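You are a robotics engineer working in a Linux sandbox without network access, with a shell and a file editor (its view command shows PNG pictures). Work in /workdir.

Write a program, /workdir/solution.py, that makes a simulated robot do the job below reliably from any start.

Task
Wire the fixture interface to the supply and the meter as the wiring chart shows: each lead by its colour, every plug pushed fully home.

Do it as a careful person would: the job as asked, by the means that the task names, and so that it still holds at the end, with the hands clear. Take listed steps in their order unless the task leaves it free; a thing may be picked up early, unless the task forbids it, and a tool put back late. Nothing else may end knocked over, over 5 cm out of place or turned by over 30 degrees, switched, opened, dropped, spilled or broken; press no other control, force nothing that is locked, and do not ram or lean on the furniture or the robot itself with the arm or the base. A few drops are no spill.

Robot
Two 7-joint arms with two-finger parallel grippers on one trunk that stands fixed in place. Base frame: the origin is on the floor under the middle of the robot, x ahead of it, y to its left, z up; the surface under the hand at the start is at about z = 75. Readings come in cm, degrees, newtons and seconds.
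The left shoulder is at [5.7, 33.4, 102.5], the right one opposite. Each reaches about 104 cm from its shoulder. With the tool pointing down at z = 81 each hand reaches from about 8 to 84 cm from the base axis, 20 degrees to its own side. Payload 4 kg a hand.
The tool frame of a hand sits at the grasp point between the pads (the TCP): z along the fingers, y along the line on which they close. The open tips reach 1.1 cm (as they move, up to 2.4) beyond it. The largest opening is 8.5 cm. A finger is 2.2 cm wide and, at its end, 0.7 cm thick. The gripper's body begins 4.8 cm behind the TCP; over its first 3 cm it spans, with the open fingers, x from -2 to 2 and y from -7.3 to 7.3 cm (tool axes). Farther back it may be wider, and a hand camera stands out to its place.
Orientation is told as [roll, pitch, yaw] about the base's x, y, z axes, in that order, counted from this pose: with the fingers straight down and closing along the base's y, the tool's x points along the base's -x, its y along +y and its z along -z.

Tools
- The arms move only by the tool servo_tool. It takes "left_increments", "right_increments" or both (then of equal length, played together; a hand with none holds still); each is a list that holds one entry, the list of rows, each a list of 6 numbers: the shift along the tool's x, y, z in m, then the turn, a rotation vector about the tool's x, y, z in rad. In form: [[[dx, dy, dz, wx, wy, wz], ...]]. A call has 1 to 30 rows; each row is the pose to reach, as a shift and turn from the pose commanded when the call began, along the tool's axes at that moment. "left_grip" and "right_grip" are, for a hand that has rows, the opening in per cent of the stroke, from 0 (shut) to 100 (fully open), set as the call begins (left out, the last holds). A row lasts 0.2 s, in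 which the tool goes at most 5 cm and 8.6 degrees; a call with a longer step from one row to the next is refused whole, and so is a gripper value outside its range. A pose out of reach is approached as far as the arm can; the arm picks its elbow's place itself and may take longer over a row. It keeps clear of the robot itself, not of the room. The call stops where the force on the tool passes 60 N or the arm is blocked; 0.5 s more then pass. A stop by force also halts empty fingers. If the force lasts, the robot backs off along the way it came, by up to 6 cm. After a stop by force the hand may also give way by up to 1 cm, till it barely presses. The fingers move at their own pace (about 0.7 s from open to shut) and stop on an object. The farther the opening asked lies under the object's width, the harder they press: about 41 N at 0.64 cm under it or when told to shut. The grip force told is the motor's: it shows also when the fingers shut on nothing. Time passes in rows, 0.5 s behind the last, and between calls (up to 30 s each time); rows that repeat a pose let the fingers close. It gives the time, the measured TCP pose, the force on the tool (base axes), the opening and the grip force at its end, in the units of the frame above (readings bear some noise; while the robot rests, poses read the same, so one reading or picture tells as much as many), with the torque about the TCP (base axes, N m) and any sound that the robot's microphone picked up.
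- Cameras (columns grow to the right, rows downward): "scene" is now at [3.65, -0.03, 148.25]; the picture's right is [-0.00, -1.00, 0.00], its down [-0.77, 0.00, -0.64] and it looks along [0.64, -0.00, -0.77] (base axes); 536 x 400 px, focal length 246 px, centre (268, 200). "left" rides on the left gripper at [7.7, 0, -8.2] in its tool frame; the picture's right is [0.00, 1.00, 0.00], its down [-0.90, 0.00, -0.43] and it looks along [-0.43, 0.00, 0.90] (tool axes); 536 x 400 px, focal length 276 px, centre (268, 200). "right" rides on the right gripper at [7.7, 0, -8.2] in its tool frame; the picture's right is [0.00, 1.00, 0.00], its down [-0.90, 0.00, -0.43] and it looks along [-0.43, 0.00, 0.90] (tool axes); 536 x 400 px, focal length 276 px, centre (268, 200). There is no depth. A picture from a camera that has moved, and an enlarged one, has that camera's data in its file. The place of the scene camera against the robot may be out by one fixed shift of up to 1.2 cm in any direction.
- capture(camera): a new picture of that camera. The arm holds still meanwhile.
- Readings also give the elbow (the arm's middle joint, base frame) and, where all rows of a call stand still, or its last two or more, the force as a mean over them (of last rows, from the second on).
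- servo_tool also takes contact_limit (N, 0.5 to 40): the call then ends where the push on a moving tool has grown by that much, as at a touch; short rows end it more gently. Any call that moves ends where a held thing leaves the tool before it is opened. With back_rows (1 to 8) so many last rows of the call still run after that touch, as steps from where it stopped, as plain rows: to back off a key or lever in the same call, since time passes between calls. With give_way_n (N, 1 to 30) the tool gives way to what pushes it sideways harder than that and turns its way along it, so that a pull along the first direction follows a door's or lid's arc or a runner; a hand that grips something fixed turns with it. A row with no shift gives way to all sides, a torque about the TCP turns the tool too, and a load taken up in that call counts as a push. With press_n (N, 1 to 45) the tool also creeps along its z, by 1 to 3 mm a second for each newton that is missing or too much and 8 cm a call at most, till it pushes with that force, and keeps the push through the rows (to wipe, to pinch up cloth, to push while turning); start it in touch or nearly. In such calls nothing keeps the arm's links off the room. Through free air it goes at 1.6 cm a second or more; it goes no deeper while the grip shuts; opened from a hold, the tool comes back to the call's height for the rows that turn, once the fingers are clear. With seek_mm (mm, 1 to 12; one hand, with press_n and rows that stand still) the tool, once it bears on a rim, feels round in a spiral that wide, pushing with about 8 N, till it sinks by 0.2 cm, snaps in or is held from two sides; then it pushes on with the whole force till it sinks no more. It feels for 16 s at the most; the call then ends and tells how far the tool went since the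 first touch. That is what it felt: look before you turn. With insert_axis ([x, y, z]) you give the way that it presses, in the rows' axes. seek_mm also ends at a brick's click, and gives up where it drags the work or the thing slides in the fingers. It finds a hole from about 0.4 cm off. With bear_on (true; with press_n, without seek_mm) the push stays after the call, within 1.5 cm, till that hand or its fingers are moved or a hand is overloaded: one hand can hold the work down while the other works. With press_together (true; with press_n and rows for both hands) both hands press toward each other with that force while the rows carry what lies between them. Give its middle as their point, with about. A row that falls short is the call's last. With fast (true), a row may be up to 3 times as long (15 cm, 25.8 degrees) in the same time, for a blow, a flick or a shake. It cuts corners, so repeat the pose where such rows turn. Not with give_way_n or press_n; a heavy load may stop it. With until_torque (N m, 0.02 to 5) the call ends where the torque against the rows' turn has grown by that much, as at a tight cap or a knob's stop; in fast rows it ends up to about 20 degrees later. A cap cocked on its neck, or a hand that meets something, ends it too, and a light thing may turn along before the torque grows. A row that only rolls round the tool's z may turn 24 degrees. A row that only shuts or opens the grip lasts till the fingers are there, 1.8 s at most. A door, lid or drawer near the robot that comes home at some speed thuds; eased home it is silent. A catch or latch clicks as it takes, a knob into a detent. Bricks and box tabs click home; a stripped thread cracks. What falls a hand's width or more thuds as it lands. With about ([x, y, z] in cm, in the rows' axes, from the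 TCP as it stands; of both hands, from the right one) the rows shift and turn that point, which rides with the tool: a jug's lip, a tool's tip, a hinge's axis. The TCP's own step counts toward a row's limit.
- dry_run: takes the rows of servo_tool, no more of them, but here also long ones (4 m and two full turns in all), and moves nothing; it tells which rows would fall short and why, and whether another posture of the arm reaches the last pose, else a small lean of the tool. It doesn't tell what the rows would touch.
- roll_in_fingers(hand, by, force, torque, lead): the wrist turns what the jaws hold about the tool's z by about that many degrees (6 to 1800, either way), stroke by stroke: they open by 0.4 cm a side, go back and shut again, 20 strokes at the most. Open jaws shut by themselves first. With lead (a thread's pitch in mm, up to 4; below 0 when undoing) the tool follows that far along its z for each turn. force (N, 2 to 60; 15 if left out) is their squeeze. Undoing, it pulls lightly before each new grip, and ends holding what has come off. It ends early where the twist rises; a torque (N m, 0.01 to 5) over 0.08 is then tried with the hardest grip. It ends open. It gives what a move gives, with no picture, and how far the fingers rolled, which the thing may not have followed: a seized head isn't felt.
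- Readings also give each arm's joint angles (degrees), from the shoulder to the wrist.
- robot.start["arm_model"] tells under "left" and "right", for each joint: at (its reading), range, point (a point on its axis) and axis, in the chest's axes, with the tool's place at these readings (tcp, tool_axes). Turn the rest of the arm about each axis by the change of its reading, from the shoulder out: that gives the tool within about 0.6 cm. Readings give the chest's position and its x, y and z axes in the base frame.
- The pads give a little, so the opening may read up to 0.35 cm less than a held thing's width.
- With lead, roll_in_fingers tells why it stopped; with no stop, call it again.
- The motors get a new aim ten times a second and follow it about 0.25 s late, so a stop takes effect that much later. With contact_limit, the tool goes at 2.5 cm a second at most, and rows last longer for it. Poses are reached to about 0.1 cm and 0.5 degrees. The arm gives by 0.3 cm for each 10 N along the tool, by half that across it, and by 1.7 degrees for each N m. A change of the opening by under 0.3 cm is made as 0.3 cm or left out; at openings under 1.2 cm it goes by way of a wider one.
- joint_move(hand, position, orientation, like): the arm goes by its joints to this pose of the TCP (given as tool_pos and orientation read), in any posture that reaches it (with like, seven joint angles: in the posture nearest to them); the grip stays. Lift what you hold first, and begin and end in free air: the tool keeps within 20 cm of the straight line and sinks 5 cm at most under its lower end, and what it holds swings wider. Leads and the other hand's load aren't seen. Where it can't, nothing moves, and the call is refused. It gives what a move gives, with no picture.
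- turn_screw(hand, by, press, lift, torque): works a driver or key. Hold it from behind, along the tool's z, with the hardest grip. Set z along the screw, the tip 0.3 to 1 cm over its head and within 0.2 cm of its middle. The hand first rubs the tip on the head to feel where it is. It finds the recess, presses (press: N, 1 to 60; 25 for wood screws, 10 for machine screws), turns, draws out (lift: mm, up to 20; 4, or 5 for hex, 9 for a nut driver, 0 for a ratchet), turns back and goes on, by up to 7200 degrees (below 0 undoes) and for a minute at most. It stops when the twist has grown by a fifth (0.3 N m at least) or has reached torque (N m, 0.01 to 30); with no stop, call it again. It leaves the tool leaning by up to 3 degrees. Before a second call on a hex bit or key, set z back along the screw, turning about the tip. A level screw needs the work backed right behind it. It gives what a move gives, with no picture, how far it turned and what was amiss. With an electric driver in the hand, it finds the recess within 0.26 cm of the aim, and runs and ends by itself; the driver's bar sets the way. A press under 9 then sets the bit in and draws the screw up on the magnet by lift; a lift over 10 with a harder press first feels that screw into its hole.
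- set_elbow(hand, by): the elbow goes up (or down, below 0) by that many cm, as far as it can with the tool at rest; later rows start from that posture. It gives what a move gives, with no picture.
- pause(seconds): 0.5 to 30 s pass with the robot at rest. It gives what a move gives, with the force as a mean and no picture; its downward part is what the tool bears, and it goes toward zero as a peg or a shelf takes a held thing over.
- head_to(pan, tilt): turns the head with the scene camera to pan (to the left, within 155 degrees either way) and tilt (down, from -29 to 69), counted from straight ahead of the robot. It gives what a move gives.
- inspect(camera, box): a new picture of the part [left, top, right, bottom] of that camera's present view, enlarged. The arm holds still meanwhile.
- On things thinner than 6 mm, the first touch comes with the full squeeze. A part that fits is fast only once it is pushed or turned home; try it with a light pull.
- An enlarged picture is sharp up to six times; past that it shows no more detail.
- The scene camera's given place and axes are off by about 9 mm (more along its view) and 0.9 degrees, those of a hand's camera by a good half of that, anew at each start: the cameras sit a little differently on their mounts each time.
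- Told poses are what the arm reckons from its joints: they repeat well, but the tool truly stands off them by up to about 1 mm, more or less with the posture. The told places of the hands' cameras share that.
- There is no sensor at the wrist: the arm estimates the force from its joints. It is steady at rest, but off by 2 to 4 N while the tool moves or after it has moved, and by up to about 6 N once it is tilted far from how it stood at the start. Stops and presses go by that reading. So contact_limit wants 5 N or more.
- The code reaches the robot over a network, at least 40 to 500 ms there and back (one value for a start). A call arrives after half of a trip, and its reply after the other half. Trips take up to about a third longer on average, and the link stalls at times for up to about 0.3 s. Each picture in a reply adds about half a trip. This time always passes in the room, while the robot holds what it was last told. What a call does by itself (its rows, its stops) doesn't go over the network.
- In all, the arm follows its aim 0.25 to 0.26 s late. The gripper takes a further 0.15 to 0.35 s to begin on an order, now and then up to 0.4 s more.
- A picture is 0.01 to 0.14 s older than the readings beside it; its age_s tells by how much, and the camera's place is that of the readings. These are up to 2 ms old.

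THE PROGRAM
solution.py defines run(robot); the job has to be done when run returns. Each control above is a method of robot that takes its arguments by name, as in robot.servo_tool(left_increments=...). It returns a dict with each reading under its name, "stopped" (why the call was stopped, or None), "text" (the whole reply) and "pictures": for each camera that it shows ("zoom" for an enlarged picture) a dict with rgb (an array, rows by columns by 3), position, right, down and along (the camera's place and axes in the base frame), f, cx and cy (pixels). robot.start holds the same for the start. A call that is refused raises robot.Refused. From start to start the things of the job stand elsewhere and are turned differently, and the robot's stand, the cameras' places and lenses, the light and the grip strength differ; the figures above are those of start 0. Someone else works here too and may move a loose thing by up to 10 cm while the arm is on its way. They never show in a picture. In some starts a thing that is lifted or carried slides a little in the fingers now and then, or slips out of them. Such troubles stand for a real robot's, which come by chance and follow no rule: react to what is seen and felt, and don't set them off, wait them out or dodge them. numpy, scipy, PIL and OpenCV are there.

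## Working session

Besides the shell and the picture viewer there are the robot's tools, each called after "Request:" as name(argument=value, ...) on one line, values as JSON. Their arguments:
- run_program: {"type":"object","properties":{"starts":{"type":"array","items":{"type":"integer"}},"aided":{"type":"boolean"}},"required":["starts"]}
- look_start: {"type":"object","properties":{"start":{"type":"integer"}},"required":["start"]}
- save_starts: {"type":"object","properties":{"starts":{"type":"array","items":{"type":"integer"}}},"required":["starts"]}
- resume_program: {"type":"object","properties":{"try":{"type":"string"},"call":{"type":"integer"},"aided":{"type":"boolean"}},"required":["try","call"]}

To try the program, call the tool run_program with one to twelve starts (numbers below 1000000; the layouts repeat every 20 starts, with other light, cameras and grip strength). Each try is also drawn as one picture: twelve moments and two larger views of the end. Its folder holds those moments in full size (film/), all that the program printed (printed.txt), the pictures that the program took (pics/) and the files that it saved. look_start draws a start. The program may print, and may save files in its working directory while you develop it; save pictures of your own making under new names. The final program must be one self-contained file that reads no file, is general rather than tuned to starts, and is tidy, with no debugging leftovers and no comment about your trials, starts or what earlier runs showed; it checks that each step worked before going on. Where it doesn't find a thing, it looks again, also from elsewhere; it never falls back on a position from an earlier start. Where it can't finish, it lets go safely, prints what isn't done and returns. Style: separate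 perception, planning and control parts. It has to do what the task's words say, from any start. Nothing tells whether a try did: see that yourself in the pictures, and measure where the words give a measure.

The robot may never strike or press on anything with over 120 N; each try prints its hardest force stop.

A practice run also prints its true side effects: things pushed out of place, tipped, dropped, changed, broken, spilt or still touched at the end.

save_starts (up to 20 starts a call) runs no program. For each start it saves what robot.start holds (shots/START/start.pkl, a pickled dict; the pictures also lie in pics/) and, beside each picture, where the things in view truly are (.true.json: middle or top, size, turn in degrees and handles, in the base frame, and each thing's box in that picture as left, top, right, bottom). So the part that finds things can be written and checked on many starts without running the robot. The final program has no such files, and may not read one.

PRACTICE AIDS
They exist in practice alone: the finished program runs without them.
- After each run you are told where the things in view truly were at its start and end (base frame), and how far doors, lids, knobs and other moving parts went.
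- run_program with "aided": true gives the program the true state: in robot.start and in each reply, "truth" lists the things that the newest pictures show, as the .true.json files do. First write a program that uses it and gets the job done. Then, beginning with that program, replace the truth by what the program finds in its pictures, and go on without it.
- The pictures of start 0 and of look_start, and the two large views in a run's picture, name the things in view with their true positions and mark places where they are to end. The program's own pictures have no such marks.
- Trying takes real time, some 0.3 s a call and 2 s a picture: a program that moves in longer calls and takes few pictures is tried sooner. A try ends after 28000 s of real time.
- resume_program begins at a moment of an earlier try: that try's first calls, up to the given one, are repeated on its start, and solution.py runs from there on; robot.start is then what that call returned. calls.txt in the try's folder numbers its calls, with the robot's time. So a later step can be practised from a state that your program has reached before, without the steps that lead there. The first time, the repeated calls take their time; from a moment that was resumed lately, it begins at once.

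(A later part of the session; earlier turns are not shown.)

```bash
cd /workdir; cat parts/p30_plugs.py parts/p40_chart.py
```

```text
# ============================================================================
# Perception: plugs. A plug's frame sits in the middle of its body, z along the pin.
# ============================================================================

def likeness(rgb, colour, grey):
    """How much each pixel looks like a lead of this colour (0 to 1), in a picture that shows the bench as `grey`."""
    hue, saturation, value = np.moveaxis(cv2.cvtColor(rgb.astype(np.float32) / 255, cv2.COLOR_RGB2HSV), -1, 0)
    light = grey.max() / 255
    if colour == "black":
        return ramp(value / light, 0.72, 0.5) * ramp(saturation * value, 0.17, 0.1)
    if colour == "white":
        lit = ramp(value, min(1.02 * light, 0.8), min(1.2 * light, 0.92))
        warmth = rgb[..., 0] / (rgb[..., 2] + 0.1) * grey[2] / grey[0]
        shaded = ramp(warmth, 1.04, 1.09) * ramp(value / light, 0.65, 0.85)
        return np.maximum(lit, shaded) * ramp(saturation, 0.26, 0.17)
    middle, spread = HUES[colour]
    return ramp(np.abs(wrap(hue - middle)), 1.4 * spread, 0.8 * spread) * ramp(saturation, 0.2, 0.36) \
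        * ramp(value, 0.06, 0.12)


def bench_grey(view):
    """The colour of the bench, or of what else is plain and grey in a picture."""
    pixels = view.rgb[::4, ::4].reshape(-1, 3)
    plain = pixels[(pixels.max(1) > 84) & (pixels.min(1) > 0.75 * pixels.max(1))]
    return np.median(plain, axis=0) if plain.size else np.full(3, 140.0)


def find_blobs(view, colour, point, most=8):
    """Pixels of the patches of this colour that are about as large as a plug at `point`."""
    scale = min(1.0, 8 * view.pixel_size(point))
    match = cv2.resize(likeness(view.rgb, colour, bench_grey(view)), None, fx=scale, fy=scale,
                       interpolation=cv2.INTER_AREA)
    per_cm = scale / view.pixel_size(point)
    score = cv2.GaussianBlur(match, (0, 0), 0.5 * per_cm) - cv2.GaussianBlur(match, (0, 0), 2.0 * per_cm)
    peaks = np.argwhere((score == ndimage.maximum_filter(score, int(2 * per_cm))) & (score > 0.3))
    return (peaks[np.argsort(-score[tuple(peaks.T)])[:most], ::-1] + 0.5) / scale - 0.5


@dataclass
class Block:
    pose: Pose
    half: np.ndarray

    def hides(self, eye, points, beyond=False):
        """Which lines of sight to the points cross the block on their way (with `beyond`: anywhere)."""
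        start = self.pose.to_tool(eye)
        way = self.pose.to_tool(points) - start
        way = np.where(np.abs(way) < 1e-9, 1e-9, way)
        one, other = (-self.half - start) / way, (self.half - start) / way
        enters, leaves = np.minimum(one, other).max(-1), np.maximum(one, other).min(-1)
        return (enters < leaves) & (beyond | (enters < 1))

    def distance(self, points):
        return np.linalg.norm(np.maximum(np.abs(self.pose.to_tool(points)) - self.half, 0), axis=-1)


def block(pose, middle, half):
    return Block(pose.nudged([*middle, 0, 0, 0]), np.asarray(half, float))


def finger_blocks(tool, width):
    """The two finger tips of a hand, with a small margin."""
    return [block(tool, [0, side * (width / 2 + 0.45), -0.5], [PAD_HALF_WIDTH + 0.1, 0.42, PAD_TIP + 0.6])
            for side in (1, -1)]


def outline_samples():
    """Balls whose rims can lie on a plug's outline: centre, the line they sit on, their side, radius, part."""
    inner = np.array([BODY_WIDTH, BODY_WIDTH, BODY_LENGTH]) / 2 - BODY_ROUNDING
    x, y, z = axes = np.eye(3)
    samples = []
    for along, first, second in ((0, 1, 2), (1, 2, 0), (2, 0, 1)):
        for a, b, share in product((1, -1), (1, -1), np.linspace(-0.9, 0.9, 12 if along == 2 else 6)):
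            sides = a * axes[first], b * axes[second]
            samples.append(((sides[0] + sides[1] + share * axes[along]) * inner, axes[along], sides,
                            BODY_ROUNDING, BODY))
    for side in (x, -x):
        for share in np.linspace(0.2, 0.85, 4):
            samples.append((-z * (BODY_LENGTH / 2 + share * BOOT_LENGTH), z, (side, side),
                            np.interp(share, [0, 1], BOOT_RADII), BOOT))
        for share in np.linspace(0.2, 0.85, 9):
            samples.append((z * (BODY_LENGTH / 2 + share * PIN_LENGTH), z, (side, side), PIN_RADIUS, PIN))
    return [np.array(column) for column in zip(*samples)]


BODY, BOOT, PIN = range(3)
OUTLINE = outline_samples()


def outline(plug, view, hiding):
    """Points of a plug's outline as the view would show it, their outward normals and their parts."""
    centres, lines, sides, radii, parts = OUTLINE
    normals = unit(np.cross(lines, centres - plug.to_tool(view.at)))
    facing = np.einsum("kij,kj->ki", sides, normals)
    outward = np.where(facing[:, 0] >= 0, 1.0, -1.0)
    normals = (normals * outward[:, None]) @ plug.axes.T
    points = plug.to_base(centres) + normals * radii[:, None]
    body = block(plug, [0, 0, 0], np.array([BODY_WIDTH, BODY_WIDTH, BODY_LENGTH]) / 2)
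    ends = [block(plug, [0, 0, TIP[2] / 2], [0.26, 0.26, TIP[2] / 2]), block(plug, [0, 0, -2], [0.4, 0.4, 1])]
    merged = np.where(parts == BODY, np.any([end.hides(view.at, points, True) for end in ends], axis=0),
                      body.hides(view.at, points, True))
    seen = (facing[:, 1] * outward >= 0) & ~merged & view.shows(points)
    for obstacle in hiding:
        seen &= ~obstacle.hides(view.at, points)
    return points[seen], normals[seen], parts[seen]


def find_edges(view, colour, grey, points, normals, parts, reach):
    """For each outline point: how far out along its normal the plug's edge lies, and how clear it is."""
    step = max(0.02, 0.5 * view.pixel_size(points[0]))
    count = int(np.ceil(2 * reach / step))
    offsets = np.arange(-count - 4, count + 5) * step
    strip = view.sample(points[:, None] + normals[:, None] * offsets[:, None])
    match = likeness(strip, colour, grey)
    shaded = match if colour in HUES else np.maximum(match, 0.6 * ramp(np.ptp(strip, axis=-1), 45, 25))
    inside, outside = (shaded[:, :-8] + shaded[:, 1:-7]) / 2, (match[:, 8:] + match[:, 7:-1]) / 2
    roots = ndimage.gaussian_filter1d(np.sqrt(strip + 8), 0.8, axis=1)
    jump = roots[:, 5:-3] - roots[:, 3:-5]
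    change = np.hypot(np.linalg.norm(jump, axis=-1), (colour == "white") * 1.5 * (jump[..., 0] - jump[..., 2]))
    clear = change ** 2 / (change ** 2 + 0.8) * np.where(parts[:, None] == PIN, 0.5, inside * (1 - 0.7 * outside))
    offsets = offsets[4:-4]
    favour = clear * change ** 0.5 * np.exp(-0.5 * (offsets / reach) ** 2)
    best, rows = np.clip(favour.argmax(1), 1, len(offsets) - 2), np.arange(len(points))
    near = best[:, None] + [-1, 0, 1]
    weights = favour[rows[:, None], near] ** 2 + 1e-12
    return (weights * offsets[near]).sum(1) / weights.sum(1), clear[rows, best]


@dataclass
class Sighting:
    """A plug's pose, and the share of its outline that the pictures bear out."""
    pose: Pose
    quality: float


def fit_plug(views, colour, guess, spread, hiding=(), start=None, reaches=(0.4, 0.3, 0.2, 0.15, 0.1, 0.07)):
    """Fits a plug's outline to the views. `spread` tells how far (cm, degrees; plug's axes) the guess may be off."""
    spread = np.r_[spread[:3], np.radians(spread[3:]), np.full(3 * len(views), VIEW_DISAGREEMENT)]
    greys = [bench_grey(view) for view in views]
    state = np.r_[np.zeros(6) if start is None else start, np.zeros(3 * len(views))]
    quality = 0.0
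    for reach in reaches:
        plug = guess.nudged(state[:6])
        slopes, misses, clears = [], [], []
        for k, view in enumerate(views):
            points, normals, parts = outline(plug.shifted(state[6 + 3 * k:9 + 3 * k]), view, hiding)
            if len(points):
                miss, clear = find_edges(view, colour, greys[k], points, normals, parts, reach)
                slope = np.zeros((len(points), len(state)))
                slope[:, :3], slope[:, 3:6] = normals @ guess.axes, np.cross(points - plug.at, normals) @ plug.axes
                slope[:, 6 + 3 * k:9 + 3 * k] = normals
                slopes.append(slope), misses.append(miss), clears.append(clear)
        if not slopes:
            return Sighting(plug, 0.0)
        slope, miss, clear = np.vstack(slopes), np.concatenate(misses), np.concatenate(clears)
        step = np.zeros(len(state))
        for tolerance in (reach, reach / 2, reach / 3):
            weights = clear / (1 + ((miss - slope @ step) / tolerance) ** 2) / EDGE_NOISE ** 2
            step = np.linalg.solve(slope.T @ (slope * weights[:, None]) + np.diag(spread ** -2),
                                   slope.T @ (weights * miss) - state / spread ** 2)
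        state = state + step
        tolerance = max(0.045, max(view.pixel_size(plug.at) for view in views))
        quality = float(np.mean(ramp(clear, 0.05, 0.3) * np.exp(-0.5 * ((miss - slope @ step) / tolerance) ** 2)))
    plug = guess.nudged(state[:6])
    shown = max(view.shows(plug.to_base(OUTLINE[0])).mean() for view in views)
    return Sighting(plug, quality * float(ramp(shown, 0.5, 0.9)))


def best_of(sightings):
    return max(sightings, key=lambda sighting: sighting.quality, default=Sighting(None, 0.0))


def stands_out(view, colour, plug):
    """How far a lying plug is borne out by its surroundings: filled with its colour, set off, and on a cord."""
    along, across = plug.axes[:, 2], plug.axes[:, 1]
    body = plane_grid(plug.at, (1.0, 0.3), 0.1, along, across)
    beside = np.vstack([plane_grid(plug.at + across * side * 1.6, (1.6, 0.2), 0.2, along, across) for side in (1, -1)])
    fan = np.array([level(azimuth_of(-along) + turn) for turn in range(-50, 51, 2)])
    cord = plug.to_base([0, 0, -BODY_LENGTH / 2 - BOOT_LENGTH]) + np.linspace(0.4, 1.4, 4)[:, None, None] * fan
    if not view.shows(beside).all():
        return 0.0
    body, beside, cord = (likeness(view.sample(points), colour, bench_grey(view)) for points in (body, beside, cord))
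    return float(ramp(body.mean(), 0.2, 0.6) * ramp(beside.mean(), 0.5, 0.2) * ramp(cord.max(1).mean(), 0.0, 0.4))


def find_lying(view, colour, height):
    """The plugs of this colour that lie on a level surface in the view, the clearest first."""
    found = []
    for pixel in find_blobs(view, colour, view.on_plane(view.size / 2, UP * height), 14):
        point = view.on_plane(pixel, UP * (height + BODY_WIDTH / 2))
        fits = [fit_plug([view], colour, Pose(point, axes_from(level(azimuth), UP)), LYING_SPREAD)
                for azimuth in range(0, 360, 30)]
        found.append(best_of(Sighting(fit.pose, fit.quality * stands_out(view, colour, fit.pose)) for fit in fits))
    return sorted(found, key=lambda sighting: -sighting.quality)


def find_resting(view, colour, plug, height, hiding):
    """A lying plug seen from near by: flat as expected or, if that fits better, turned round or propped up."""
    def fit(rise, turns, spread):
        at = view.on_plane(view.project(plug.at), UP * (height + BODY_WIDTH / 2 + rise))
        guess = Pose(at, axes_from(plug.axes[:, 2] * [1, 1, 0], UP)).nudged(np.r_[0, 0, 0, np.radians(turns)])
        return fit_plug([view], colour, guess, spread, hiding)

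    flat = best_of(fit(0, [turn, 0, 0], LYING_SPREAD) for turn in (0, 180))
    if flat.quality > 0.85:
        return flat
    propped = best_of(fit(rise, [0, pitch, roll], PROPPED_SPREAD)
                      for rise, pitch, roll in product((0.3, 0.9), (-15, 0, 15), (-20, 0, 20)))
    return propped if propped.quality > flat.quality + 0.1 else flat


def fit_hanging(views, colour, points, hiding=()):
    """A plug that hangs at one of these points: plumb or, if that fits better, askew on a kinked cord."""
    def fit(point, aside, azimuth):
        return fit_plug(views, colour, Pose(point, axes_from(aside - UP, level(azimuth))), HANGING_SPREAD, hiding)

    plumb = best_of(fit(point, 0, azimuth) for point, azimuth in product(points, (0, 30, 60)))
    if plumb.quality > 0.85:
        return plumb
    askew = best_of(fit(point, 0.6 * level(toward), toward + turn)
                    for point, toward, turn in product(points, range(0, 360, 45), (0, 45)))
    return askew if askew.quality > plumb.quality + 0.1 else plumb


def find_hanging(view, colour, expected, hiding):
    """The plug of this colour that hangs near `expected`."""
    points = [view.on_plane(pixel, expected + UP * rise)
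              for pixel, rise in product(find_blobs(view, colour, expected, 5), (0, 2.5))]
    return fit_hanging([view], colour, [point for point in points if np.linalg.norm(point - expected) < 10
                                        and not any(thing.hides(view.at, point) for thing in hiding)], hiding)


def find_held(views, colour, tool, width, hold):
    """The plug in a hand's fingers, which may have slid and turned since it lay at `hold`."""
    roll = np.arccos(np.clip((width + 0.03 - 2 * BODY_ROUNDING) / (BODY_WIDTH - 2 * BODY_ROUNDING) / 2 ** 0.5, 0, 1))
    roll = np.pi / 4 - roll if width > BODY_WIDTH + 0.1 else 0.0
    flat = tool.carrying(Pose(hold.at * [1, 0, 1], axes_from(hold.axes[:, 2] * [1, 0, 1], [1, 0, 0])))
    fingers = finger_blocks(tool, width)
    rough = best_of(fit_plug(views, colour, flat.nudged([0, 0, 0, 0, 0, sign * roll]), HELD_SPREAD, fingers,
                             np.r_[across, 0, along, 0, np.radians(turn), 0])
                    for sign, across, along, turn in
                    product((1, -1) if roll else (0,), (-0.5, 0, 0.5), (-0.5, 0, 0.5), (-10, 0, 10)))
    return best_of(fit_plug(views, colour, rough.pose, HELD_SPREAD, fingers,
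                            np.r_[across, 0, 0, 0, np.radians(turn), 0], (0.1, 0.1, 0.07))
                   for across, turn in product(np.linspace(-0.3, 0.3, 7), (-4, 0, 4)))


def find_seated(view, colour, socket, heading, hiding=()):
    """The plug that stands in a socket, or on it."""
    home = Pose(socket + UP * BODY_LENGTH / 2, axes_from(-UP, level(heading)))
    return best_of(fit_plug([view], colour, home.nudged([0, 0, 0, 0, 0, np.radians(roll)]), SEATED_SPREAD, hiding,
                            np.r_[0, 0, -proud, 0, 0, 0]) for proud, roll in product((0, 0.6, 1.3), (0, 30, 60)))


def protrusion(plug, socket):
    """How far a plug stands out of its socket, more than one that is home."""
    return float(plug.at[2] - socket[2] - BODY_LENGTH / 2)


def shows_home(view, colour, socket, heading):
    """Whether a view shows a plug of this colour home in a socket, and nothing of the socket's brass."""
    rings, seen = find_rings(view, socket, (2, 2)), find_seated(view, colour, socket, heading)
    return not np.any(cdist(rings[rings[:, 3] > 0.85, :3], [socket]) < 0.5) and seen.quality > SURE - 0.1 \
        and protrusion(seen.pose, socket) < HOME + 0.1


def crowding(view, colour, plug):
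    """The share of the room for the fingers, beside a lying plug, that other leads take up."""
    room = plane_grid(plug.at - plug.axes[:, 2] * 0.6 - UP * 0.3, (2.0, 2.3), 0.1, plug.axes[:, 2], plug.axes[:, 1])
    rgb, grey = view.sample(room), bench_grey(view)
    return float(np.mean(np.max([likeness(rgb, other, grey) for other in COLOURS
                                 if other not in (colour, "black")], axis=0) > 0.7))


# ============================================================================
# Perception: the wiring chart
# ============================================================================

@dataclass
class Lead:
    """One line of the chart: the lead's colour, its instrument, and its socket there and on the interface."""
    colour: str
    instrument: str
    instrument_socket: int
    interface_socket: int

    @property
    def sockets(self):
        return {self.instrument: self.instrument_socket, "interface": self.interface_socket}


def chart_frame(rows):
    """About where the chart's diagram stands: x up the chart, y to its left."""
    interface = rows["interface"]
    foot = np.mean([rows[box].middle for box in INSTRUMENT_SIDES], axis=0) + interface.back * CHART_BEHIND
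    upward = UP * np.cos(np.radians(CHART_LEAN)) + interface.back * np.sin(np.radians(CHART_LEAN))
    return Pose(foot - UP * BOX_HEIGHT + upward * 21.5, axes_from(np.cross(upward, interface.left), upward))


def find_dots(image, grid, step):
    """Discs with a dark outline: rows of x, y, z, match."""
    light = np.log(image.mean(-1) + 10)

    def round_about(radius):
        return np.array([ndimage.shift(light, level(azimuth)[:2] * radius / step, order=1, mode="nearest")
                         for azimuth in range(0, 360, 20)])

    rim = np.minimum(round_about(DOT_RADIUS - 0.1), round_about(DOT_RADIUS))
    darker = np.percentile(round_about(DOT_RADIUS + 0.25) - rim, 25, axis=0)
    match = np.minimum(darker, 0.3 + 0.1 * darker) - round_about(DOT_RADIUS - 0.3).std(0)
    return peaks_of(cv2.GaussianBlur(match, (0, 0), 0.7) + 0.5, 0.52, grid, step)


def read_chart(view, frame, step=0.08):
    """The leads that the diagram shows, from the colours of the dots at their ends, and its true frame; or None."""
    grid = plane_grid([0, 0, 0], (11, 24), step)
    rows = find_rows(find_dots(view.sample(frame.to_base(grid)), grid, step))
    if rows is None:
        return None
    patch = plane_grid([0, 0, 0], (0.2, 0.2), 0.1).reshape(1, -1, 3)
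    dots = {box: np.median(view.sample(frame.to_base(row.sockets()[:, None] + patch)), axis=1)[None]
            for box, row in rows.items()}
    paper = np.percentile(view.sample(frame.to_base(grid)), 70, axis=(0, 1))

    def places(rgb):
        """For each colour the dot that has it, or None if a colour is missing."""
        match = np.vstack([likeness(rgb, colour, 0.6 * paper) for colour in COLOURS])
        match[COLOURS.index("white")] *= ramp(rgb.max(-1)[0] / paper.max(), 0.6, 0.95)
        chosen = linear_sum_assignment(match, maximize=True)
        return chosen[1] if match[chosen].min() > 0.4 else None

    ends = [(box, socket) for box in INSTRUMENT_SIDES for socket in range(SOCKET_COUNTS[box])]
    upper, lower = places(np.hstack([dots[box] for box in INSTRUMENT_SIDES])), places(dots["interface"])
    if upper is None or lower is None:
        return None
    return ([Lead(colour, *ends[end], int(socket)) for colour, end, socket in zip(COLOURS, upper, lower)],
            frame.shifted(frame.axes[:, 1] * rows["interface"].middle[1]))
```

```bash
cd /workdir; cat parts/p50_planning.py parts/p60_control.py
```

```text
# ============================================================================
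# Planning. Azimuths are those for a lead on the left; `side` mirrors them for the right.
# ============================================================================

HAND_SHAPE = np.array([[x, y, z] for xs, ys, z in [
    ((-1.1, 1.1), (-2.0, 2.0), 2.3), ((-1.3, 1.3), (-3.2, 3.2), -0.5), ((-2, 2), (-5.5, 0, 5.5), -4.8),
    ((-4, 4, 6, 7, 8, 9, 10), (-3, 3), -7), ((-4, 4, 10), (-4, 4), -11), ((-5, 5), (-5, 5), -20)]
    for x in xs for y in ys])


@dataclass
class Bench:
    """Where the boxes stand, and the places that follow from it."""
    rows: dict
    chart: Pose = None

    @property
    def interface(self):
        return self.rows["interface"]

    @property
    def height(self):
        return self.interface.middle[2] - BOX_HEIGHT

    @property
    def middle(self):
        return np.mean([self.interface.middle, np.mean([self.rows[box].middle for box in INSTRUMENT_SIDES], 0)], 0)

    def boxes(self):
        return [block(row.frame, [0 if box == "interface" else 2.0, 0, -BOX_HEIGHT / 2],
                      [4.2 if box == "interface" else 5.7, row.half_length + 2.9, BOX_HEIGHT / 2])
                for box, row in self.rows.items()]

    def obstacles(self):
        """The boxes, the plugs that may stand on them, and the chart."""
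        return [*self.boxes(), block(self.chart, [-5, 0, -6], [16, 19, 5]),
                *(block(row.frame, [0, 0, 3], [1, row.half_length + 1, 3]) for row in self.rows.values())]

    def beside(self, side, across, back):
        """A point of the bench top, counted from the middle of the interface."""
        row = self.interface
        return row.middle + row.left * side * across + row.back * back - UP * BOX_HEIGHT

    def place_of(self, point):
        """How far a point lies to the left of the interface's middle, and how far behind it."""
        return (point - self.interface.middle) @ np.column_stack([self.interface.left, self.interface.back])

    def open_to(self, view, point):
        """Whether a point lies on the part of the bench that this job takes up, with no box in the view's way."""
        across, back = self.place_of(point)
        return abs(across) < 48 and -22 < back < 36 and not any(box.hides(view.at, point) for box in self.boxes())

    def hanging_place(self, side):
        """Where a lead's free plug is let hang: over open bench, in reach of both hands."""
        return self.beside(side, 25, np.clip(52 - self.interface.middle[0], -4, 6)) + UP * 11


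def working_order(leads):
    """Each instrument from its inner socket outward, so that the hand at work leans over empty sockets only."""
    return sorted(leads, key=lambda lead: (-INSTRUMENT_SIDES[lead.instrument],
                                           -INSTRUMENT_SIDES[lead.instrument] * lead.instrument_socket))


def waiting_stance(hand, azimuth, across=38):
    return stance([44, hand.side * across, 110], hand.side * azimuth)


def over_bench(tool, height):
    """A tool pose moved up or down till its finger tips just clear a level."""
    tips = tool.to_base(list(product((-PAD_HALF_WIDTH, PAD_HALF_WIDTH), (-1.7, 1.7), [PAD_TIP])))
    return tool.shifted(UP * (height + 0.12 - tips[:, 2].min()))


@dataclass
class Pick:
    """A way to take a lying plug by its sides: the camera toward the pin or turned from it, pitched and rolled."""
    turn: float
    pitch: float
    roll: float

    @property
    def cost(self):
        """Only the flat grip from behind leaves the plug ready for its socket."""
        ready = not self.turn and self.pitch >= 46
        return abs(self.roll) / 5 + ((52 - self.pitch) / 30 if ready else 3 + self.turn / 180 * (1 + self.pitch / 30))

    def tool(self, plug, height):
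        azimuth = azimuth_of(plug.axes[:, 2]) + self.turn
        pitch = self.pitch if self.turn else min(self.pitch, 60 + np.degrees(np.arcsin(plug.axes[2, 2])))
        behind = plug.at - level(azimuth) * 2.03 * np.sin(np.radians(pitch))
        tool = over_bench(stance(behind, azimuth, -pitch, self.roll), max(height, plug.at[2] - BODY_WIDTH / 2))
        sideways = level(azimuth + 90)
        return tool.shifted(sideways * tool.to_tool(plug.at)[1] / (sideways @ tool.axes[:, 1]))


def room_for(tool, obstacles, shape=HAND_SHAPE):
    return min(obstacle.distance(tool.to_base(shape)).min() for obstacle in obstacles)


def ranked_picks(bench, hand, found):
    """Plugs, and the ways to take them that are in reach and clear of the boxes; the best first."""
    obstacles, options = bench.obstacles(), []
    for (plug, penalty), *angles in product(found, (0, 180), (52, 46, 30, 15, 0), (0, 6, -6, 12, -12)):
        pick = Pick(*angles)
        tool = pick.tool(plug, bench.height)
        room, spare = room_for(tool, obstacles), SHOULDER_TO_WRIST - hand.stretch(tool)
        wrist = min(hand.wrist_room(tool.shifted(UP * rise)) for rise in (0, 18))
        if room > 0.3 and spare > 1.0 and wrist > 5:
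            options.append((pick.cost + penalty + 0.3 / room + 0.3 / spare + 4 / wrist, plug, pick))
    return [option[1:] for option in sorted(options, key=lambda option: option[0])]


def slant_of(hold):
    """The angle between a held plug and the fingers: the hand leans by that much when the pin points down."""
    return float(np.degrees(np.arctan2(hold.axes[0, 2], hold.axes[2, 2])))


def ready_for_socket(bench, hold, socket, azimuth):
    """Whether a held plug can be pushed home: firmly gripped, at a fit slant, and with the hand clear of the boxes."""
    slant = np.radians(slant_of(hold))
    along, across = hold.at @ hold.axes[:, 2], hold.at @ [-np.cos(slant), 0, np.sin(slant)]
    finger_tips = PAD_TIP * np.cos(slant) + PAD_HALF_WIDTH * np.sin(slant) - 0.2
    home = holding(hold, azimuth, socket - UP * PIN_LENGTH, TIP)
    return 25 < slant_of(hold) < 55 and 0.4 < across < 2.35 and finger_tips + 0.15 < along + BODY_LENGTH / 2 < 3.9 \
        and room_for(home, bench.boxes(), HAND_SHAPE[HAND_SHAPE[:, 2] < -4]) > 0.02


def placing(grip_point, point, azimuth, lean, roll=0.0):
    """The tool pose that has this point of the tool frame at that point of the room."""
    tool = stance([0, 0, 0], azimuth, lean, roll)
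    return tool.shifted(point - tool.to_base(grip_point))


def holding(hold, azimuth, point, part=np.zeros(3)):
    """The tool pose that has the held plug pin down, or as nearly as is handy, with this part of it at a point."""
    return placing(hold.to_base(part), point, azimuth, np.clip(slant_of(hold), 25, 55))


def dangling(hold, place, azimuth, lean=0.0):
    """The tool pose from which the other plug of the held lead hangs at a place."""
    pin = stance([0, 0, 0], azimuth, lean).carrying(hold).axes[:, 2]
    bend = np.arccos(pin[2])
    out, down = CORD_BEND * (1 - np.cos(bend)), HANGING_LENGTH - CORD_BEND * (bend - np.sin(bend))
    return placing(hold.to_base([0, 0, -BODY_LENGTH / 2 - BOOT_LENGTH]),
                   place + UP * down + level(azimuth_of(pin)) * out, azimuth, lean)


def laying(hold, point, azimuth):
    """The tool pose that has the held plug lying on the bench at a point."""
    lean = np.clip(slant_of(hold) - np.copysign(90, slant_of(hold)), -52, 15)
    return over_bench(placing(hold.at, point, azimuth, lean), point[2] + 0.15)


def catching(hand, plug, usual, most_lean):
    """The tool pose that takes a hanging plug: by its flat sides and at the usual slant, as far as may be.

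    A steeper hand than the usual one would push the cord aside.
    """
    def option(turn, roll):
        tilt = np.degrees(np.arcsin(plug.axes[:, 2] @ level(usual + turn)))
        tool = placing(USUAL_HOLD, plug.at, usual + turn, np.clip(USUAL_SLANT - tilt, 40, most_lean), roll)
        hold = tool.seeing(plug)
        sideways = np.degrees(np.arcsin(abs(hold.axes[1, 2])))
        out_of_square = np.degrees(np.arccos(min(1.0, np.abs(hold.axes[1, :2]).max())))
        return (out_of_square + sideways + 0.4 * abs(roll) + 3 * max(0.0, abs(slant_of(hold) - USUAL_SLANT) - 6)
                + 100 * max(0.0, hand.stretch(tool) - SHOULDER_TO_WRIST + 1.5)), tool

    return min((option(*angles) for angles in product(range(-20, 21, 5), range(-30, 31, 10))),
               key=lambda option: option[0])[1]


def backed_off(tool, out, up=0.0):
    """A tool pose moved level toward the side that the hand leans to, and up."""
    return tool.shifted(level(stance_angles(tool)[0]) * out * np.sign(stance_angles(tool)[1]) + UP * up)


# ============================================================================
# Control: hands and cameras
# ============================================================================

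class Hand:
    """One arm: its readings, and how the plug lies in its fingers."""

    def __init__(self, start, name, side):
        self.name, self.side, self.linkage = name, side, Linkage(start, name)
        self.shoulder = self.linkage.points[1]
        self.zero_errors, self.hold = np.zeros(7), None
        self.note(start)

    def note(self, reply):
        if f"{self.name}_tool_pos" in reply:
            turn = Rotation.from_euler("xyz", reply[f"{self.name}_orientation"], degrees=True).as_matrix()
            self.told = Pose(np.array(reply[f"{self.name}_tool_pos"], float), turn * [-1, 1, -1])
            self.width, self.push = float(reply[f"{self.name}_width"]), float(reply[f"{self.name}_force"][2])
            self.elbow = np.array(reply[f"{self.name}_elbow"], float)
            self.angles = np.array(reply[f"{self.name}_joint angles"], float)
            self.twists = self.linkage.twists(self.angles)

    @property
    def pose(self):
        return ORIGIN.nudged(self.zero_errors @ self.twists).carrying(self.told)

    @property
    def plug(self):
        return self.pose.carrying(self.hold)

    @property
    def flipped(self):
        """Whether the wrist is bent the wrong way, in which its joints soon come to their ends."""
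        return self.angles[5] < 0

    def fingers(self):
        return finger_blocks(self.pose, self.width)

    def is_at(self, goal, slack=1.0):
        distance, angle = self.pose.gap(goal)
        return distance < slack and angle < 4 * slack

    def elbow_drop(self):
        """How far the elbow has swung down from its highest place: in cm, and in degrees."""
        arm = unit(self.pose.to_base([0, 0, -WRIST_TO_TOOL]) - self.shoulder)
        bend = np.cross(arm, np.cross(self.elbow - self.shoulder, arm))
        highest = np.linalg.norm(bend) * np.hypot(*arm[:2])
        return float(highest - bend[2]), float(np.degrees(np.arccos(np.clip(bend[2] / highest, -1, 1))))

    def seam(self, pose):
        """The azimuth of the camera (mirrored for the right hand) that the last joint can't turn it through."""
        return 140 + self.side * azimuth_of(pose.at - self.shoulder)

    def numbers(self, pose):
        """Place, azimuth, lean and roll; the azimuth is counted the way round that the last joint can go."""
        (azimuth, lean, roll), seam = stance_angles(pose), self.seam(pose)
        return np.r_[pose.at, self.side * ((self.side * azimuth - seam) % 360 + seam), lean, roll]

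    def last_joint(self, pose):
        """About how the last joint stands at an upright pose."""
        return self.seam(pose) + 220 - self.side * self.numbers(pose)[3]

    def wrist_room(self, pose):
        """How far (degrees) the last joint is from its end at any pose, with the elbow up."""
        arm, about = pose.to_base([0, 0, -WRIST_TO_TOOL]) - self.shoulder, self.last_joint(pose)
        along = (UPPER_ARM ** 2 - FOREARM ** 2 + arm @ arm) / (2 * np.linalg.norm(arm))
        forearm = arm - axes_from(arm, UP) @ [np.sqrt(max(UPPER_ARM ** 2 - along ** 2, 0)), 0, along]
        return LAST_JOINT_END - abs(about + wrap(-self.side * azimuth_of(forearm @ pose.axes) - about))

    def stretch(self, pose):
        """How far the wrist would be from the shoulder."""
        return float(np.linalg.norm(pose.to_base([0, 0, -WRIST_TO_TOOL]) - self.shoulder))

    def within_reach(self, pose, spare=1.5):
        """The pose, drawn toward the shoulder as far as the arm's length asks for."""
        wrist = pose.to_base([0, 0, -WRIST_TO_TOOL]) - self.shoulder
        allowed = np.sqrt(max((SHOULDER_TO_WRIST - spare) ** 2 - wrist[2] ** 2, 0))
        return pose.shifted(-level(azimuth_of(wrist)) * max(0.0, np.hypot(*wrist[:2]) - allowed))

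    def way(self, start, goal, shares):
        """Poses at these shares of the way from one pose to another."""
        a, b = self.numbers(start), self.numbers(goal)
        return [self.within_reach(stance(n[:3], *n[3:]), 0.7) for n in a + np.outer(shares, b - a)]

    def rows_needed(self, goal):
        change = self.numbers(goal) - self.numbers(self.pose)
        return max(np.linalg.norm(change[:3]) / ROW_CM, np.linalg.norm(change[3:]) / ROW_DEGREES)

    def rows(self, poses):
        steps = [self.pose.seeing(pose) for pose in poses]
        return [[np.r_[step.at / 100, Rotation.from_matrix(step.axes).as_rotvec()].tolist() for step in steps]]


def eased_shares(full_rows):
    """Shares of a way, row by row, that begin and end gently."""
    count = int(np.ceil(full_rows)) + 2
    middles = np.arange(count) + 0.5
    speeds = np.minimum(1.0, np.minimum(middles, count - middles) / 2)
    return np.cumsum(speeds) / speeds.sum() if count > 3 else np.array([0.5, 1.0])


class Machine:
    """The robot's controls, in terms of poses and views."""

    def __init__(self, robot):
        self.robot = robot
        self.left, self.right = Hand(robot.start, "left", 1), Hand(robot.start, "right", -1)
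        self.hands = {"left": self.left, "right": self.right}
        self.faults = {camera: np.zeros(13) for camera in ("scene", "left", "right")}
        self.whole = {camera: self.view(camera, robot.start["pictures"][camera]) for camera in self.faults}
        self.camera_in_tool = {name: hand.told.seeing(self.whole[name].told) for name, hand in self.hands.items()}

    def allow_for(self, faults):
        self.faults = faults
        for name, hand in self.hands.items():
            hand.zero_errors = faults[name][6:]

    def call(self, control, **arguments):
        try:
            reply = getattr(self.robot, control)(**arguments)
        except self.robot.Refused as refusal:
            raise Setback(f"{control} was refused: {refusal}") from refusal
        for hand in self.hands.values():
            hand.note(reply)
        return reply

    def servo(self, poses, openings=(), **options):
        """One call that takes each hand through its list of poses."""
        for hand, way in poses.items():
            options[f"{hand.name}_increments"] = hand.rows(way)
        for hand, opening in dict(openings).items():
            options[f"{hand.name}_grip"] = min(100.0, 100 * opening / STROKE)
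        reply = self.call("servo_tool", **options)
        self.check_holds()
        return reply

    def check_holds(self):
        lost = [hand for hand in self.hands.values() if hand.hold and hand.width < 0.6 * BODY_WIDTH]
        for hand in lost:
            hand.hold = None
        if lost:
            raise Setback("a plug slipped out of the fingers")

    def travel(self, goals, pace, openings=(), **options):
        """Takes the hands toward their goals together; gives the last reply."""
        starts = {hand: hand.pose for hand in goals}
        length = max(hand.rows_needed(goal) for hand, goal in goals.items()) / pace
        calls = max(1, int(np.ceil(length / (ROWS_PER_CALL - 3))))
        for call in range(calls):
            shares = (call + np.r_[eased_shares(length / calls), 1.0]) / calls
            ways = {hand: hand.way(starts[hand], goal, shares) for hand, goal in goals.items()}
            reply = self.servo(ways, openings, **options)
            if reply["stopped"] or not all(hand.is_at(way[-1]) for hand, way in ways.items()):
                break
        return reply

    def move(self, goals, pace=1.0, openings=(), slack=1.0, **options):
        """Takes the hands to their goals, or within `slack` of them, and keeps the elbows up and out of the way."""
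        for allowed in (1.0, slack):
            stopped = self.travel(goals, pace, openings, **options)["stopped"]
            if stopped:
                raise Setback("a move was stopped: " + stopped)
            late = [hand for hand, goal in goals.items() if not hand.is_at(hand.within_reach(goal, 0.7), allowed)]
            for hand in self.hands.values() if late else goals:
                drop, swing = hand.elbow_drop()
                if swing > (10 if late else 22):
                    self.call("set_elbow", hand=hand.name, by=min(drop + 1, 40))
            if not late:
                return
        raise Setback(f"the {late[0].name} hand can't get to where it was sent")

    def unwind(self, hand, goal):
        """Takes a hand to an upright pose by its joints, if it can, which leaves the arm in its plain posture.

        A flipped wrist has to swing far out on its way, so it is led there in steps.
        """
        plain = np.r_[PLAIN_POSTURE, np.clip(hand.last_joint(goal), -170, 170)]
        steps = np.linspace(hand.angles, plain, 24 if hand.flipped else 2)[1:-1]
        for pose, angles in [(hand.linkage.tool_at(angles), angles) for angles in steps] + [(goal, plain)]:
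            orientation = Rotation.from_matrix(pose.axes * [-1, 1, -1]).as_euler("xyz", degrees=True)
            with suppress(Setback):
                self.call("joint_move", hand=hand.name, position=pose.at.tolist(), orientation=orientation.tolist(),
                          like=angles.tolist())

    def reaches(self, hand, goals):
        """Whether the arm could go through these poses."""
        poses = [pose for start, goal in zip([hand.pose, *goals], goals)
                 for pose in hand.way(start, goal, np.linspace(0.125, 1, 8))]
        return "fall short" not in self.call("dry_run", **{f"{hand.name}_increments": hand.rows(poses)})["text"]

    def press_down(self, hand):
        """Feels for the hole under the held plug and pushes it in; tells whether it was heard to snap home."""
        reply = self.servo({hand: [hand.pose] * 5}, press_n=PUSH, seek_mm=6, about=hand.hold.to_base(TIP).tolist(),
                           insert_axis=(hand.pose.axes.T @ -UP).tolist())
        if not reply["stopped"]:
            raise Setback("the pin didn't find its socket")
        return "snap" in reply["text"]

    def rock_down(self, hand, socket):
        """Pushes on a plug that sticks in its socket and rocks it meanwhile; tells whether it snapped home."""
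        start, idle, sunk = hand.pose, hand.push, 0.0
        pivot, aim = Pose(socket - UP * 0.4, axes_from(UP, level(stance_angles(start)[0]))), start

        def step_to(goal):
            """The arm gives under the push, so each step counts from the last aim."""
            return self.servo({hand: [hand.pose.carrying(aim.seeing(goal))] * 3})["text"], goal

        for tilt in ROCKING:
            sunk += np.clip((PUSH - 2 - (hand.push - idle)) / ARM_STIFFNESS, -0.5, 0.6)
            text, aim = step_to(pivot.nudged([0, 0, -sunk, *np.radians(tilt), 0]).carrying(pivot.seeing(start)))
            if "snap" in text:
                break
        step_to(start.shifted(UP * (hand.pose.at[2] - start.at[2] - 0.1)))
        return "snap" in text

    def set_fingers(self, openings):
        self.servo({hand: [hand.pose] * 3 for hand in openings}, openings)

    def grip(self, hand, plug):
        self.set_fingers({hand: 0})
        if not 0.85 * BODY_WIDTH < hand.width < 1.5 * BODY_WIDTH:
            raise Setback("the fingers didn't close on the plug")
        hand.hold = hand.pose.seeing(plug)

    def let_go(self, hands, opening):
        for hand in hands:
            hand.hold = None
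        self.set_fingers({hand: opening for hand in hands})

    def wait(self, seconds):
        self.call("pause", seconds=seconds)
        self.check_holds()

    def turn_head(self, pan, tilt):
        self.call("head_to", pan=pan, tilt=tilt)
        self.capture("scene")

    def view(self, name, picture):
        return View(picture, self.faults[name], *([self.hands[name].twists] if name in self.hands else []))

    def camera(self, name):
        """The whole view of a camera as it stands now, without a new picture."""
        view = copy(self.whole[name])
        if name in self.hands:
            view.told, view.twists = self.hands[name].told.carrying(self.camera_in_tool[name]), self.hands[name].twists
        return view.correct(self.faults[name])

    def viewing(self, hand, point, azimuth, lean, distance):
        """The tool pose from which the hand's camera looks straight at a point."""
        tool = stance([0, 0, 0], azimuth, lean)
        camera = tool.carrying(self.camera_in_tool[hand.name])
        return hand.within_reach(tool.shifted(point - camera.to_base([0, 0, distance])))

    def capture(self, name):
        self.whole[name] = self.view(name, self.call("capture", camera=name)["pictures"][name])
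        return self.whole[name]

    def look(self, name, point, radius):
        """An enlarged picture of what lies within `radius` of a point."""
        view = self.camera(name)
        half = np.minimum(view.size / view.size[1] * max(radius / view.pixel_size(point), 34), view.size / 2)
        middle = np.clip(view.project(point), half, view.size - half)
        box = [int(edge) for edge in np.r_[middle - half, middle + half]]
        return self.view(name, self.call("inspect", camera=name, box=box)["pictures"]["zoom"])
```

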